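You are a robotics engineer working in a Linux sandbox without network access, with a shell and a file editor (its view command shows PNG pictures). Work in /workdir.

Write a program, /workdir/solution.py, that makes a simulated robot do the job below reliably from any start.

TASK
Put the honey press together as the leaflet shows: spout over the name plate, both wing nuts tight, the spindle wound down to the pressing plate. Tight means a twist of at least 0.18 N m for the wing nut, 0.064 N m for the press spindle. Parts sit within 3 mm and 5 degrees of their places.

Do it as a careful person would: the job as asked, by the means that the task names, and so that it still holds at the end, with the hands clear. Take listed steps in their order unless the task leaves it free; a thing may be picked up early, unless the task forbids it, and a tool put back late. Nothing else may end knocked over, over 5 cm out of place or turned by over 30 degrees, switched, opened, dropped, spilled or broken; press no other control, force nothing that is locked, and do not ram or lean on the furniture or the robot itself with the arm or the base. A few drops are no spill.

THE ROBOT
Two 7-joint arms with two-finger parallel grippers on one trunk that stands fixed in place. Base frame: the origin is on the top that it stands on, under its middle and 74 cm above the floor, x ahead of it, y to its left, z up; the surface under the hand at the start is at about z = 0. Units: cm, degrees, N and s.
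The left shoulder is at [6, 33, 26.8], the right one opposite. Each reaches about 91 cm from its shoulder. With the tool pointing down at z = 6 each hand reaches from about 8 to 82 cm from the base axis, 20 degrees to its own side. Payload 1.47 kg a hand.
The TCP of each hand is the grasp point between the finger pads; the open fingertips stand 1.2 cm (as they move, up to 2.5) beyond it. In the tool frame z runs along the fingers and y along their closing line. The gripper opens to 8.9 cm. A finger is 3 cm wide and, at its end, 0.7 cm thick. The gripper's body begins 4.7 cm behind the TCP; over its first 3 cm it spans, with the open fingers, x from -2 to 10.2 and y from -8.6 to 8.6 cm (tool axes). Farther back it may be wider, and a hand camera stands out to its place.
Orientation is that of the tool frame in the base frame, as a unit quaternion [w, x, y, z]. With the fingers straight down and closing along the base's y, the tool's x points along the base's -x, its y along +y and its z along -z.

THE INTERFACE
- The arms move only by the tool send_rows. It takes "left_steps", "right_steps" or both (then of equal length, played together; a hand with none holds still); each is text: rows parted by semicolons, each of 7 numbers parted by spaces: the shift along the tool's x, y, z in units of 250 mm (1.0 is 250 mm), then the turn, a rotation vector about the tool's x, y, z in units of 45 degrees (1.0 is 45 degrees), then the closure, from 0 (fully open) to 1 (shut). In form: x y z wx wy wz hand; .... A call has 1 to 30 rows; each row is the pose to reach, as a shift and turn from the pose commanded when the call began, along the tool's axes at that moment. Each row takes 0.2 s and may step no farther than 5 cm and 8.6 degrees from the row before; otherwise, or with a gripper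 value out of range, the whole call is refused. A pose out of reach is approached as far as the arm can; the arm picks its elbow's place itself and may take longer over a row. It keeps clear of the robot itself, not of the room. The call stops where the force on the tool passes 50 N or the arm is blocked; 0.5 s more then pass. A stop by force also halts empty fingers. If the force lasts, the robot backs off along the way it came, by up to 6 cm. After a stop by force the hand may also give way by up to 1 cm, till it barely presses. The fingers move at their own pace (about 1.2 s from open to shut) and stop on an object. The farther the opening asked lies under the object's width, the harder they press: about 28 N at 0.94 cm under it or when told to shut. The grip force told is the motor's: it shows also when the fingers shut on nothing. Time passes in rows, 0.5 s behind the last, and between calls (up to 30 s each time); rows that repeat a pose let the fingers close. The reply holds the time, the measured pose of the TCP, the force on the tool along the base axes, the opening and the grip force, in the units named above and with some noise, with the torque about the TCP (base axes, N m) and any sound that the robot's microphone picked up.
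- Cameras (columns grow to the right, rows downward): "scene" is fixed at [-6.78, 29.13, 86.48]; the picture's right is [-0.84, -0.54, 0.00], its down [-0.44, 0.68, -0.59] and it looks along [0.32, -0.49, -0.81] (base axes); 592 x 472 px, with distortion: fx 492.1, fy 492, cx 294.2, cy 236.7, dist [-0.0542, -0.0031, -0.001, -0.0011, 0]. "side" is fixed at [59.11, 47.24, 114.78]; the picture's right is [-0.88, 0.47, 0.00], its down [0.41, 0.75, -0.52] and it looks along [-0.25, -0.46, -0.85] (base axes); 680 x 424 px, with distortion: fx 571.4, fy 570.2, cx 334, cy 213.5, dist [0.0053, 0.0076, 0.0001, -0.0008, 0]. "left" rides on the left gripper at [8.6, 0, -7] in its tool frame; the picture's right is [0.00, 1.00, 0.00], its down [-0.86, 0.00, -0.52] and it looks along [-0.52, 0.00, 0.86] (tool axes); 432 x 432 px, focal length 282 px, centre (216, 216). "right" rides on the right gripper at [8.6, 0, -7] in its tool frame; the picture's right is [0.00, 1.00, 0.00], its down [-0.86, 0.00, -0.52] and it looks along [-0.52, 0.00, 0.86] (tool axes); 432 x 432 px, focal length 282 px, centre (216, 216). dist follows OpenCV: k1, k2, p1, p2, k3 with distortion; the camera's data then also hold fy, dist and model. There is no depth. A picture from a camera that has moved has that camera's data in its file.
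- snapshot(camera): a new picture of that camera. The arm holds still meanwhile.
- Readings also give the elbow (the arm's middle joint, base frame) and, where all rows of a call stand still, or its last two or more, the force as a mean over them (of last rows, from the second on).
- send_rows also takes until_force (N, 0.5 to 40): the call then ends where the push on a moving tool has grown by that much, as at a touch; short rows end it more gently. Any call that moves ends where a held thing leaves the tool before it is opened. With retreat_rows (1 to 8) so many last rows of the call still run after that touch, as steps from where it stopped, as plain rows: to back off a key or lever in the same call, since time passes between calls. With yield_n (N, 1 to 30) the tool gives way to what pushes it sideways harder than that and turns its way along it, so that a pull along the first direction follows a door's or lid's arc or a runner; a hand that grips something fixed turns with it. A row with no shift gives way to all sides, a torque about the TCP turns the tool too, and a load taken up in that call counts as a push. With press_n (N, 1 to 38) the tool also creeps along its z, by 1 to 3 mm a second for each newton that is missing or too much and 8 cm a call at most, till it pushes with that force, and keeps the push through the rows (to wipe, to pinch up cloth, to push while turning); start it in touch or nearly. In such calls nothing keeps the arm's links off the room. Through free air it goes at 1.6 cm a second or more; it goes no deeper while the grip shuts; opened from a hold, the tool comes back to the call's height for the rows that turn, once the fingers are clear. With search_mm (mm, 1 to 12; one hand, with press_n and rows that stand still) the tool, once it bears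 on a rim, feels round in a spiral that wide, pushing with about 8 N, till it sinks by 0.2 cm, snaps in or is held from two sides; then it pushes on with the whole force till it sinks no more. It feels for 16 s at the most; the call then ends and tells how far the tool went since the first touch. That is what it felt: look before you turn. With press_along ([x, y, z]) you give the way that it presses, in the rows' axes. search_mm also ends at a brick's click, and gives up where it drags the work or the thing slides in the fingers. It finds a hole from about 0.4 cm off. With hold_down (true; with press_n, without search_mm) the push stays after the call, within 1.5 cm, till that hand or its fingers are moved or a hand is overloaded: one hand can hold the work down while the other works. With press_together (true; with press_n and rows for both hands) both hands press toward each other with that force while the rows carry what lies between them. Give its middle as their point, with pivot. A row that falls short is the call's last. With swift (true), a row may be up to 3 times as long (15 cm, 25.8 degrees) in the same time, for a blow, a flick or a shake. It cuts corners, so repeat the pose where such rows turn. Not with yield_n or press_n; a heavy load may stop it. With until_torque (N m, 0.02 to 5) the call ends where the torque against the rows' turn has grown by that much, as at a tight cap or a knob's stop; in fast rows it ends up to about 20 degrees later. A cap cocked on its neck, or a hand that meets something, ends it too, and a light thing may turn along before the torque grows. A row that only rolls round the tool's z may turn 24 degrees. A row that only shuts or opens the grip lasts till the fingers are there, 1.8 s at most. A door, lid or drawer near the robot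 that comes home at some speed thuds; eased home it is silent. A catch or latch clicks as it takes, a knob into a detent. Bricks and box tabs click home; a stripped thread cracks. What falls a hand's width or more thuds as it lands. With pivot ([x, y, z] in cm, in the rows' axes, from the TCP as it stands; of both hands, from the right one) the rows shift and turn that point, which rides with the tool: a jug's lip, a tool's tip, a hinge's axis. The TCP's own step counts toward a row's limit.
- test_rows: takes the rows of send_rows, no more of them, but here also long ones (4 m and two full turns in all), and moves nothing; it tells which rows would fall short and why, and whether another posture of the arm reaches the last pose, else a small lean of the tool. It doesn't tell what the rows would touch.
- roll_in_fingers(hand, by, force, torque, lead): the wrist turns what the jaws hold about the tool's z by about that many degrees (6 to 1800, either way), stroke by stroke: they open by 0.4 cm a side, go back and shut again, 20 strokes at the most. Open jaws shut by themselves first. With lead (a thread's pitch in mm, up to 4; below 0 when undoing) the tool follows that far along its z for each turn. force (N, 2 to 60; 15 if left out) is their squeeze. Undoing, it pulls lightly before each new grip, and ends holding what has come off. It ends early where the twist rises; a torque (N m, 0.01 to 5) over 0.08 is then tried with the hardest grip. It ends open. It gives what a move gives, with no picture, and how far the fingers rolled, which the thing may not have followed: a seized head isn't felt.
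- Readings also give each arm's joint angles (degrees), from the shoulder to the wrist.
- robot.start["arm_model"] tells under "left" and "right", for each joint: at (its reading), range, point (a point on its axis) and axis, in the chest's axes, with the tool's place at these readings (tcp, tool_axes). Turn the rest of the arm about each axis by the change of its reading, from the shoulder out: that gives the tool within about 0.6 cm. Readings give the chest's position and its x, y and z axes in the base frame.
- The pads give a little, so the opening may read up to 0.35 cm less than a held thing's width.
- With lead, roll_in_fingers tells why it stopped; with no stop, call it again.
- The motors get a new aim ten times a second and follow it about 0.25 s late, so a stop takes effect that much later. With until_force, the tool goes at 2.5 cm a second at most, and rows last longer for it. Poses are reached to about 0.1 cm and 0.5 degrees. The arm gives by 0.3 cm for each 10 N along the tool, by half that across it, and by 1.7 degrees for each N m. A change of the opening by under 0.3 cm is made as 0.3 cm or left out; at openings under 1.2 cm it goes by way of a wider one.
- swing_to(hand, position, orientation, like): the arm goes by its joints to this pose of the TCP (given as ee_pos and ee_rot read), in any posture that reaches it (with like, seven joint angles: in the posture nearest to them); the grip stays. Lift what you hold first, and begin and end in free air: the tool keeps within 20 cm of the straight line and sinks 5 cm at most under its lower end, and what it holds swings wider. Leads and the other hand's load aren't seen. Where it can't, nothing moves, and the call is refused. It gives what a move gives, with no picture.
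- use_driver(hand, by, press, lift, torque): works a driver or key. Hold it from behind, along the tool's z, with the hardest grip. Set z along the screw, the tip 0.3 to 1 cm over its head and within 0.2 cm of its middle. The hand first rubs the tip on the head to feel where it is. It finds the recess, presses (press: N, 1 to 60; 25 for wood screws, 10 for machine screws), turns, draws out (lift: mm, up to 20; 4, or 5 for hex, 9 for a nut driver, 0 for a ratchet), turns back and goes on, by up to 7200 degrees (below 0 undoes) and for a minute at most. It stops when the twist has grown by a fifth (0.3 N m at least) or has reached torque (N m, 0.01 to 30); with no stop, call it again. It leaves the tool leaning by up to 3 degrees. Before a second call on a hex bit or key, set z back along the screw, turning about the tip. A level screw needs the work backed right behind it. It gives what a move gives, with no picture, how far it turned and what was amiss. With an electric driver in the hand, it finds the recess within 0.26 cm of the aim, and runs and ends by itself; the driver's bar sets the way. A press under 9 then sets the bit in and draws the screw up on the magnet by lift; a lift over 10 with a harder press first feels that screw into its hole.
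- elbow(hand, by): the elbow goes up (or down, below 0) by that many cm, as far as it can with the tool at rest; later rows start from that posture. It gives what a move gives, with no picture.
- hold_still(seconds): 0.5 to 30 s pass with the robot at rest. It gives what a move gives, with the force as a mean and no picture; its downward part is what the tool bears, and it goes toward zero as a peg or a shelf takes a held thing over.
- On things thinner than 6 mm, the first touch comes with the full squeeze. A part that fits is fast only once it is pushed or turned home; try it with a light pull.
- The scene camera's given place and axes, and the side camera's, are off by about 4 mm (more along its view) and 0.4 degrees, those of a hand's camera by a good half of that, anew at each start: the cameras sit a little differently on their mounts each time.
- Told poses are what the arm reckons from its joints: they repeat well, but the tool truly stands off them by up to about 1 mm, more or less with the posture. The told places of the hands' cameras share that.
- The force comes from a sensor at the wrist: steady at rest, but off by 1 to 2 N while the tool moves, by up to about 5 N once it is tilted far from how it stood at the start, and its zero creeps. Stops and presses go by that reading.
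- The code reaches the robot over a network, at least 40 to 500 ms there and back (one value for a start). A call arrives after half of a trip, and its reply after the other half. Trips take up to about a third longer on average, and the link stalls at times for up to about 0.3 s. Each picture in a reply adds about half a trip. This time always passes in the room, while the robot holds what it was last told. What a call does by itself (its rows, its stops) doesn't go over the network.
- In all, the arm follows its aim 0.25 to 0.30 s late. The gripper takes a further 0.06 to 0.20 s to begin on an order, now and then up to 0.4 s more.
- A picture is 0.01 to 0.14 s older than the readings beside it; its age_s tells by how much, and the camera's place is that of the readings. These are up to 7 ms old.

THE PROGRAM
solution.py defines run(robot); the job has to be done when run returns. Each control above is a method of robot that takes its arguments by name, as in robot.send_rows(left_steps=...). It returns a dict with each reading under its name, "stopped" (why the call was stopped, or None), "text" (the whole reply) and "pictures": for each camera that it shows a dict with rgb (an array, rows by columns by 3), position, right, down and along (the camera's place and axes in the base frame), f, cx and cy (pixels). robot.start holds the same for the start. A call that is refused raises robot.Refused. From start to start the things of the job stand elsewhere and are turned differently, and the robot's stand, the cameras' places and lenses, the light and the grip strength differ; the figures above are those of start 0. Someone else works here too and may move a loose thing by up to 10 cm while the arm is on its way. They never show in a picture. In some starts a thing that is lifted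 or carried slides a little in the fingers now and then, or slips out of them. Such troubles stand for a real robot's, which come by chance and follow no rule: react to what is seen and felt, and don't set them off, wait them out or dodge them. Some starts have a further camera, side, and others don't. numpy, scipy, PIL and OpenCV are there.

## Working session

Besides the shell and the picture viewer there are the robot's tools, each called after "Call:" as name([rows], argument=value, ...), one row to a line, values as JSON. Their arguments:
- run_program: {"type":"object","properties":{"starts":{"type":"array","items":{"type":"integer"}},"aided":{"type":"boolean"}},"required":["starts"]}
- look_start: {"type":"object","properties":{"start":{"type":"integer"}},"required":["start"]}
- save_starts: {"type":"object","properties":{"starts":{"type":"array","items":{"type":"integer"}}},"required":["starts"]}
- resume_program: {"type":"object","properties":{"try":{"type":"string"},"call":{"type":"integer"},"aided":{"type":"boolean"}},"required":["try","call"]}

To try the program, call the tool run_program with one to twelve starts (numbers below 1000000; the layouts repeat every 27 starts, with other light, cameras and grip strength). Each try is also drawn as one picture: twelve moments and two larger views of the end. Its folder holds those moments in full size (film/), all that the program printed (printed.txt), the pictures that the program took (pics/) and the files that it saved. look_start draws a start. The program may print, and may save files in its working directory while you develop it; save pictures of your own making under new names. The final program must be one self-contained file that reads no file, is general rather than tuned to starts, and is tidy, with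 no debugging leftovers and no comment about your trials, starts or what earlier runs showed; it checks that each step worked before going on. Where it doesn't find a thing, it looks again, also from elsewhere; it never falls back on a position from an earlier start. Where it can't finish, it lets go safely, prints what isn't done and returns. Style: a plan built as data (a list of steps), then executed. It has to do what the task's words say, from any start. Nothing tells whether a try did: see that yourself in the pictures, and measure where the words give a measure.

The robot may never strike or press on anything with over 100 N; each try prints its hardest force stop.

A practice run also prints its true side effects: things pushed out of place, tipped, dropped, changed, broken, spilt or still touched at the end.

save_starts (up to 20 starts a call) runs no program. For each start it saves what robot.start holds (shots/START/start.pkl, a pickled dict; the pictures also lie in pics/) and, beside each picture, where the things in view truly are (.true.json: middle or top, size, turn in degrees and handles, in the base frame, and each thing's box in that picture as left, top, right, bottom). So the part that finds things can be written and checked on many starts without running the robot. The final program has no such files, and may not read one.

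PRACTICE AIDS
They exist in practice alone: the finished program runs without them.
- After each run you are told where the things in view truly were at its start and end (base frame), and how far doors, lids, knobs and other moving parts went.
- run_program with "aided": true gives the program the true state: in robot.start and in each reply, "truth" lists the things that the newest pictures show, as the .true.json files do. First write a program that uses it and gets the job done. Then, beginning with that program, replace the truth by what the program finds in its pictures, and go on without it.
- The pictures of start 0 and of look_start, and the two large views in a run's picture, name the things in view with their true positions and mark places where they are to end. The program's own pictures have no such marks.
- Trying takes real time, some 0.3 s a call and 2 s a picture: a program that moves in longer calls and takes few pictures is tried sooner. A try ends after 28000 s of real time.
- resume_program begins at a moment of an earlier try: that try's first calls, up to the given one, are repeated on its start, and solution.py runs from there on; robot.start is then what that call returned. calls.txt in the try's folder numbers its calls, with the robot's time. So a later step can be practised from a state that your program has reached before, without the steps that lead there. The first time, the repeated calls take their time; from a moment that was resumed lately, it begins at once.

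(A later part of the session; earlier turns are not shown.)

View /workdir/tmp/a.png

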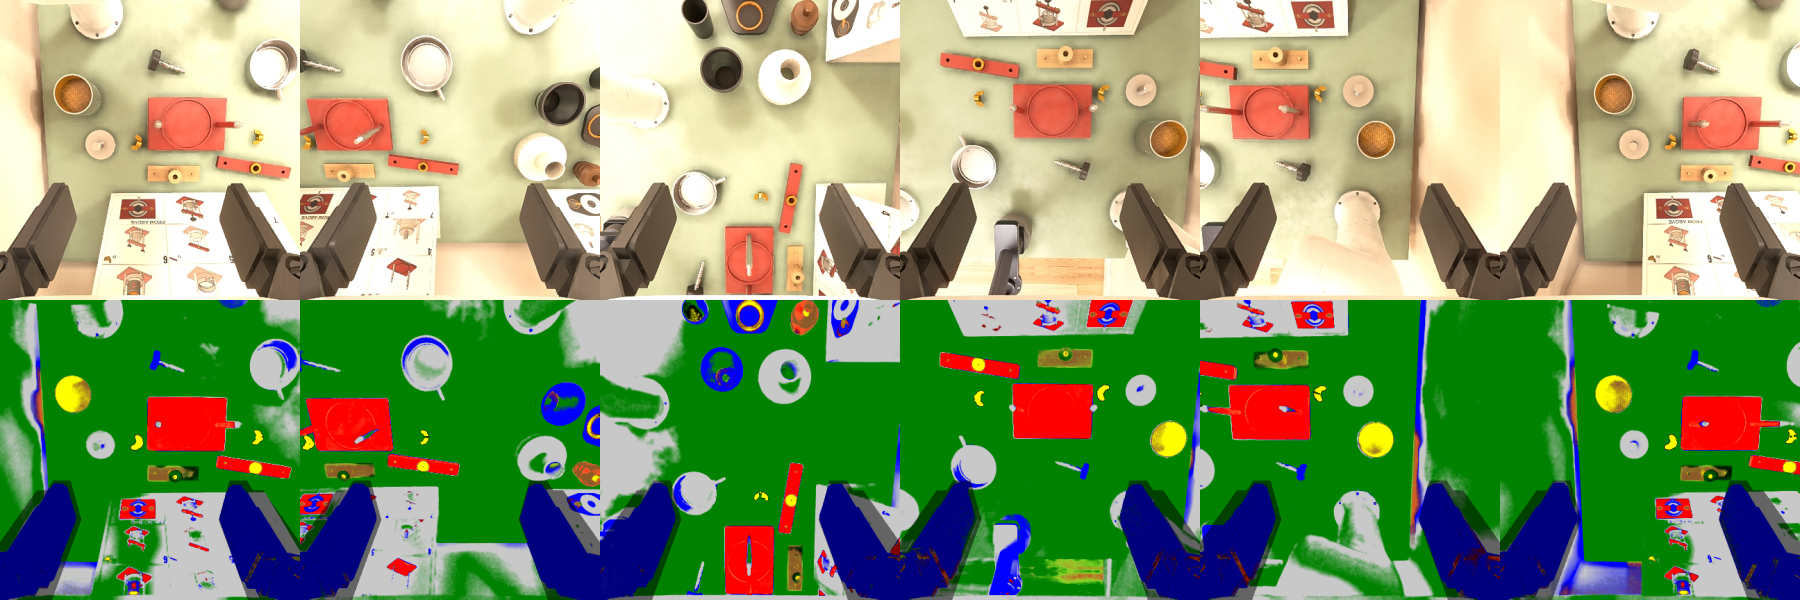

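```bash
cd /workdir && ls -la . src dev tools tmp | head -120
```

```text
.:
total 100
drwxr-xr-x 10 agent agent  4096 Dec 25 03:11 .
drwxr-xr-x 22 root  root   4096 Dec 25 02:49 ..
drwxr-xr-x  2 agent agent  4096 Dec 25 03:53 dev
drwxr-xr-x  2 agent agent  4096 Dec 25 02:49 pics
drwxr-xr-x 26 agent agent  4096 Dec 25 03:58 runs
drwxr-xr-x 29 agent agent  4096 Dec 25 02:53 shots
-rw-r--r--  1 agent agent 50128 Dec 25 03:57 solution.py
drwxr-xr-x  2 agent agent  4096 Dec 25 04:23 src
drwxr-xr-x  3 agent agent  4096 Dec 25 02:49 start0
drwxr-xr-x  2 agent agent  4096 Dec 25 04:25 tmp
drwxr-xr-x  2 agent agent  4096 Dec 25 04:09 tools

dev:
total 64
drwxr-xr-x  2 agent agent 4096 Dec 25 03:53 .
drwxr-xr-x 10 agent agent 4096 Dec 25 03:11 ..
-rw-r--r--  1 agent agent 2625 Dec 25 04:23 aid.py
-rw-r--r--  1 agent agent 4051 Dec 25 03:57 aided.py
-rw-r--r--  1 agent agent 3530 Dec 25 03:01 base0.py
-rw-r--r--  1 agent agent  637 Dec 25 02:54 ex1.py
-rw-r--r--  1 agent agent 2008 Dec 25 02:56 ex2.py
-rw-r--r--  1 agent agent 2910 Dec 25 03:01 ex3.py
-rw-r--r--  1 agent agent  886 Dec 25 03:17 ex4.py
-rw-r--r--  1 agent agent 1783 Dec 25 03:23 ex5.py
-rw-r--r--  1 agent agent 2241 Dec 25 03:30 ex6.py
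-rw-r--r--  1 agent agent 3142 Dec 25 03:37 ex7.py
-rw-r--r--  1 agent agent 3154 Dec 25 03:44 ex8.py
-rw-r--r--  1 agent agent 1677 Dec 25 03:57 ex9.py
-rw-r--r--  1 agent agent 2352 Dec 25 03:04 kin0.py
-rw-r--r--  1 agent agent 1787 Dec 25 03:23 model.py

src:
total 84
drwxr-xr-x  2 agent agent  4096 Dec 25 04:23 .
drwxr-xr-x 10 agent agent  4096 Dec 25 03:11 ..
-rw-r--r--  1 agent agent  8077 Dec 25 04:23 10_geom.py
-rw-r--r--  1 agent agent  3087 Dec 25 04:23 20_parts.py
-rw-r--r--  1 agent agent 15617 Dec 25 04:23 30_kin.py
-rw-r--r--  1 agent agent  7640 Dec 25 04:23 40_vision.py
-rw-r--r--  1 agent agent  5272 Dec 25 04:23 45_find.py
-rw-r--r--  1 agent agent  4154 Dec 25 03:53 50_arm.py
-rw-r--r--  1 agent agent  2824 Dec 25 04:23 60_hands.py
-rw-r--r--  1 agent agent  5864 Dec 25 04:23 65_move.py
-rw-r--r--  1 agent agent  9155 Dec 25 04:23 70_scout.py

tmp:
total 7340
drwxr-xr-x  2 agent agent    4096 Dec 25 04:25 .
drwxr-xr-x 10 agent agent    4096 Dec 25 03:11 ..
-rw-r--r--  1 agent agent 1172446 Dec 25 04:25 a.png
-rw-r--r--  1 agent agent    1276 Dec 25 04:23 a.py
-rw-r--r--  1 agent agent 2529769 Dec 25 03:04 b.png
-rw-r--r--  1 agent agent     598 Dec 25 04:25 b.py
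-rw-r--r--  1 agent agent 3480369 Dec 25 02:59 c.png
-rw-r--r--  1 agent agent  282486 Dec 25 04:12 cols.pkl
-rw-r--r--  1 agent agent    1761 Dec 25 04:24 d1.txt
-rw-r--r--  1 agent agent    1307 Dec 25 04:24 d2.txt
-rw-r--r--  1 agent agent    1299 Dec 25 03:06 m.py
-rw-r--r--  1 agent agent    1502 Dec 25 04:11 mounts.pkl
-rw-r--r--  1 agent agent     544 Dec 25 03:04 o.py
-rw-r--r--  1 agent agent    1139 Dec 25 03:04 o2.py
-rw-r--r--  1 agent agent     431 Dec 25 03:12 t.py

tools:
total 44
drwxr-xr-x  2 agent agent 4096 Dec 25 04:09 .
drwxr-xr-x 10 agent agent 4096 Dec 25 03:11 ..
-rwxr-xr-x  1 agent agent  141 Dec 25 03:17 build.sh
-rw-r--r--  1 agent agent 2701 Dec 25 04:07 dims.py
-rw-r--r--  1 agent agent 2668 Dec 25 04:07 dims2.py
-rw-r--r--  1 agent agent 2504 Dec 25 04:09 dims3.py
-rw-r--r--  1 agent agent 1561 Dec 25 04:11 dv.py
-rw-r--r--  1 agent agent  908 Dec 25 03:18 lay.py
-rw-r--r--  1 agent agent  982 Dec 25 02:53 mont.py
-rw-r--r--  1 agent agent  314 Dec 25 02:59 pk.py
-rw-r--r--  1 agent agent  532 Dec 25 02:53 summ.py
```

```bash
cd /workdir && wc -l src/*.py && cat src/10_geom.py src/20_parts.py
```

```text
  210 src/10_geom.py
   63 src/20_parts.py
  306 src/30_kin.py
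  152 src/40_vision.py
   88 src/45_find.py
   91 src/50_arm.py
   63 src/60_hands.py
  136 src/65_move.py
  166 src/70_scout.py
 1275 total
"""Assembles the honey press as its leaflet shows.

The hand cameras find the parts, whose models are fitted to the edges in the pictures. A model
of the arms chooses grips and postures that keep clear of the room. The job is the list PLAN at
the end of this file; every step is checked by a look, or by the twist felt, before the next.
Lengths are in cm, angles in degrees, poses are 4 x 4 matrices in the base frame.
"""
import contextlib
import copy
import itertools
import math
from dataclasses import dataclass, field

import cv2
import numpy as np
from scipy import ndimage
from scipy.sparse.csgraph import dijkstra
from scipy.spatial.transform import Rotation


class Setback(Exception):
    """A step did not work out this time and may be tried again."""


# ---------------------------------------------------------------------------- poses

def pose(position=(0, 0, 0), axes=None):
    T = np.eye(4)
    T[:3, 3] = position
    if axes is not None:
        T[:3, :3] = axes
    return T


def shift(x=0.0, y=0.0, z=0.0):
    return pose((x, y, z))


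def turn(axis, angle):
    return pose(axes=Rotation.from_euler(axis, angle, degrees=True).as_matrix())


def nudge(v):
    """The pose given by a shift v[:3] and a rotation vector v[3:6]."""
    return pose(v[:3], cv2.Rodrigues(np.radians(np.array(v[3:6], float)))[0])


def inverse(T):
    return pose(-T[:3, :3].T @ T[:3, 3], T[:3, :3].T)


def apply(T, points):
    return points @ T[:3, :3].T + T[:3, 3]


def difference(A, B):
    """The shift and rotation vector that lead from A to B, along A's axes."""
    D = inverse(A) @ B
    return np.r_[D[:3, 3], Rotation.from_matrix(D[:3, :3]).as_rotvec(degrees=True)]


def apart(A, B):
    """Distance and angle between two poses."""
    v = difference(A, B)
    return np.linalg.norm(v[:3]), np.linalg.norm(v[3:])


def heading(T):
    """The direction of a pose's x axis, seen from above."""
    return math.degrees(math.atan2(T[1, 0], T[0, 0]))


def lean(T):
    """The angle between a pose's z axis and the vertical."""
    return math.degrees(math.acos(np.clip(T[2, 2], -1, 1)))


def wrap(angle, period=360):
    return (angle + period / 2) % period - period / 2


def unit(v):
    return v / np.maximum(np.linalg.norm(v, axis=-1, keepdims=True), 1e-9)


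def standing(x, y, z=0.0, yaw=0.0):
    return shift(x, y, z) @ turn('z', yaw)


def circle(radius, count):
    angles = np.linspace(0, 2 * np.pi, count, endpoint=False)
    return radius * np.c_[np.cos(angles), np.sin(angles)]


DOWN = turn('y', 180)


# ---------------------------------------------------------------------------- solids

class Solid:
    """A convex prism or a tube along its own z. It serves for clearance, sight and edges.

    Its colour is the one seen from above. Without foot, the edges at its lower end do not show.
    """

    def __init__(self, span, outline=None, radius=None, bore=0.0, at=None, colour=None, foot=True):
        self.span, self.radius, self.bore, self.colour, self.foot = span, radius, bore, colour, foot
        self.at = np.eye(4) if at is None else at
        self.outline = None if outline is None else np.array(outline, float)
        self.normals = np.array([[0, 0, -1.0], [0, 0, 1.0]])
        self.offsets = np.array([-span[0], span[1]], float)
        if outline is not None:
            side = np.roll(self.outline, -1, 0) - self.outline
            out = unit(np.c_[side[:, 1], -side[:, 0]])
            out *= np.sign(np.sum(out * (self.outline - self.outline.mean(0)), 1))[:, None]
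            self.normals = np.r_[self.normals, np.c_[out, np.zeros(len(out))]]
            self.offsets = np.r_[self.offsets, np.sum(out * self.outline, 1)]

    def placed(self, T):
        other = copy.copy(self)
        other.at = T @ self.at
        return other

    @property
    def corners(self):
        around = circle(self.radius, 16) if self.outline is None else self.outline
        return apply(self.at, np.array([(x, y, z) for x, y in around for z in self.span]))

    def distance(self, points):
        """Signed distance of points from the surface; never too large."""
        local = (points - self.at[:3, 3]) @ self.at[:3, :3]
        along = np.maximum(self.span[0] - local[..., 2], local[..., 2] - self.span[1])
        if self.outline is None:
            across = np.hypot(local[..., 0], local[..., 1])
            across = np.maximum(across - self.radius, self.bore - across if self.bore else -np.inf)
        else:
            across = (local @ self.normals[2:].T - self.offsets[2:]).max(-1)
        return np.hypot(np.maximum(along, 0), np.maximum(across, 0)) + np.minimum(np.maximum(along, across), 0)

    def hides(self, eye, points):
        """Which of the points the solid hides from the eye."""
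        back = inverse(self.at)
        eye = apply(back, eye)
        ray = apply(back, points) - eye
        slope = ray @ self.normals.T
        t = (self.offsets - 0.01 - self.normals @ eye) / np.where(np.abs(slope) < 1e-9, 1e-9, slope)
        enter = np.where(slope <= -1e-9, t, 0).max(1)
        leave = np.where(slope > -1e-9, t, 1).min(1)
        hollow = 0
        if self.outline is None:
            a, b = np.sum(ray[:, :2] ** 2, 1) + 1e-12, ray[:, :2] @ eye[:2]

            def chord(radius):
                half = np.sqrt(np.maximum(b * b - a * (eye[:2] @ eye[:2] - radius ** 2), 0))
                return np.maximum(enter, (-b - half) / a), np.minimum(leave, (half - b) / a)

            enter, leave = chord(self.radius - 0.02)
            if self.bore:
                first, last = chord(self.bore + 0.02)
                hollow = np.maximum(last - first, 0)
        return (leave - enter - hollow) * np.linalg.norm(ray, axis=1) > 0.01

    def edges(self, eye, step):
        """Points on the edges and on the contour seen from the eye, and their tangents."""
        lines, points, tangents = [], [], []
        ends = self.span if self.foot else self.span[1:]
        ex, ey, _ = apply(inverse(self.at), eye)
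        if self.outline is None:
            for radius, z in itertools.product({self.radius, self.bore} - {0}, ends):
                x, y = circle(1, max(12, int(2 * np.pi * radius / step))).T
                points.append(np.c_[radius * x, radius * y, np.full(len(x), z)])
                tangents.append(np.c_[-y, x, 0 * x])
            if math.hypot(ex, ey) > self.radius:
                for side in (-1, 1):
                    a = math.atan2(ey, ex) + side * math.acos(self.radius / math.hypot(ex, ey))
                    lines.append([(self.radius * math.cos(a), self.radius * math.sin(a), z) for z in self.span])
        else:
            facing = self.normals[2:, :2] @ (ex, ey) > self.offsets[2:]
            sharp = (facing != np.roll(facing, 1)) | (len(facing) == 4)
            for a, b, shows in zip(self.outline, np.roll(self.outline, -1, 0), sharp):
                lines += [[(*a, z), (*b, z)] for z in ends] + [[(*a, z) for z in self.span]] * int(shows)
        for a, b in np.array(lines, float).reshape(-1, 2, 3):
            count = int(np.linalg.norm(b - a) / step + 0.5)
            points.append(a + (b - a) * ((np.arange(count) + 0.5) / max(count, 1))[:, None])
            tangents.append(np.tile(unit(b - a), (count, 1)))
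        return apply(self.at, np.concatenate(points)), np.concatenate(tangents) @ self.at[:3, :3].T


def box(xs, ys, zs, **more):
    return Solid(zs, [(xs[0], ys[0]), (xs[1], ys[0]), (xs[1], ys[1]), (xs[0], ys[1])], **more)


def tube(radius, span, bore=0.0, **more):
    return Solid(span, radius=radius, bore=bore, **more)


def placed(solids, T):
    return [solid.placed(T) for solid in solids]


def concealed(eye, points, solids):
    """Which of the points some solid hides from the eye."""
    hidden = np.zeros(len(points), bool)
    line = np.linspace(eye, points.mean(0), 12)
    slack = np.linalg.norm(line[1] - line[0]) + np.linspace(0, np.linalg.norm(points - line[-1], axis=1).max(), 12)
    for solid in solids:
        if np.any(solid.distance(line) < slack):
            hidden |= solid.hides(eye, points)
    return hidden


# ---------------------------------------------------------------------------- the parts
# Each part has its origin in the middle of its underside, with z up as it ends up in the press.
# The frame's name plate faces its -x; the pan's spout lies along its x.

POST = 7.8            # from the middle of the frame to each post
BASE_TOP = 1.8
SHOULDER = 13.5       # where the cross bar rests on the posts
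STUD_TOP = 16.0
PAN_FLOOR = 0.4
COMB_TOP = 5.2
BAR_TOP = 1.6
BUSH_TOP = 2.4
PLATE_TOP = 4.8
SPINDLE_TOP = 9.2
KNOB_BOTTOM = 7.6
WING = [(0.8, 0.18), (1.7, 0.65), (2.0, 1.9), (1.73, 2.18), (1.25, 2.18), (0.8, 1.3)]
KNOB = [(2.46 * math.cos(a), 2.46 * math.sin(a)) for lobe in range(0, 360, 60) for a in np.radians([lobe - 7, lobe + 7])]

SHAPES = {
    'frame': [box((-6.69, 6.69), (-9.95, 9.95), (0.65, 1.63), colour='red'),
              tube(6.47, (BASE_TOP, 2.28), 6.06, foot=False)]
    + [tube(radius, span, at=shift(y=y)) for y in (-POST, POST)
       for radius, span in ((0.72, (BASE_TOP, SHOULDER)), (0.37, (SHOULDER, 15.92)))],
    'pan': [tube(5.82, (0, 3), 5.53, colour='grey', foot=False), tube(4.73, (PAN_FLOOR, 1.08), 4.52, foot=False),
            tube(0.55, (5.8, 8.8), at=shift(z=1.0) @ turn('y', 90))],
    'basket': [tube(4.3, (0, 8), 4.04, colour='yellow', foot=False), tube(4.04, (0, 5.25), foot=False)],
    'plate': [tube(3.93, (0, 0.7), colour='grey', foot=False), tube(1.1, (0.7, 4.78))],
    'bar': [box((-9.69, 9.69), (-1.49, 1.49), (0, 1.57), colour='red'), tube(1.37, (BAR_TOP, BUSH_TOP), 0.76)]
    + [tube(0.44, (1.56, 1.58), at=shift(x), foot=False) for x in (-POST, POST)],
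    'nut': [tube(0.89, (0, 1.2), 0.42, colour='amber')]
    + [Solid((-0.16, 0.16), WING, at=turn('z', a) @ turn('x', 90), colour='amber') for a in (0, 180)],
    'spindle': [Solid((KNOB_BOTTOM, 9.1), KNOB, colour='black'), tube(0.57, (0.85, KNOB_BOTTOM), colour='grey'),
                tube(0.4, (0, 0.85))],
    'rest': [box((-7, 7), (-2.2, 2.2), (0, 0.77), colour='wood'), tube(1.7, (0.8, 4), 0.63)]
    + [tube(0.25, (0.8, 1.7), at=shift(x)) for x in (-5, 5)],
    'leaflet': [Solid((-21, 21), [(-9.6, 0), (9.6, 0), (8.75, 26.2)], at=turn('x', 90), colour='other')],
}


@dataclass
class Lie:
    """A way for a thing to lie about: its pose, the turn after which it looks the same (0 if it is
    round), and how far it may stray from that pose along and about its own axes."""
    at: np.ndarray
    period: float
    leeway: tuple = (0.8, 0.8, 0.05, 0.3, 0.3, 5)


LIES = {
    'frame': [Lie(shift(), 180)],
    'leaflet': [Lie(shift(), 360, (2, 2, 0.05, 0.1, 0.5, 4))],
    'rest': [Lie(shift(), 180)],
    'basket': [Lie(shift(), 0)],
    'pan': [Lie(shift(), 0)],
    'plate': [Lie(shift(), 0)],
    'bar': [Lie(shift(), 180)],
    'spindle': [Lie(shift(z=0.8), 60, (0.8, 0.8, 0.2, 2, 2, 15))]
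    + [Lie(shift(0, 5, 0.45) @ turn('x', 73) @ turn('z', roll), 360, (0.8, 0.4, 0.8, 5, 8, 12)) for roll in (0, 30)],
    'nut': [Lie(shift(z=0.6), 180, (0.5, 0.5, 0.6, 2, 2, 15)),
            Lie(shift(0, 1.1, 1.1) @ turn('x', 90), 360, (0.5, 0.5, 0.5, 4, 15, 8))],
}
```

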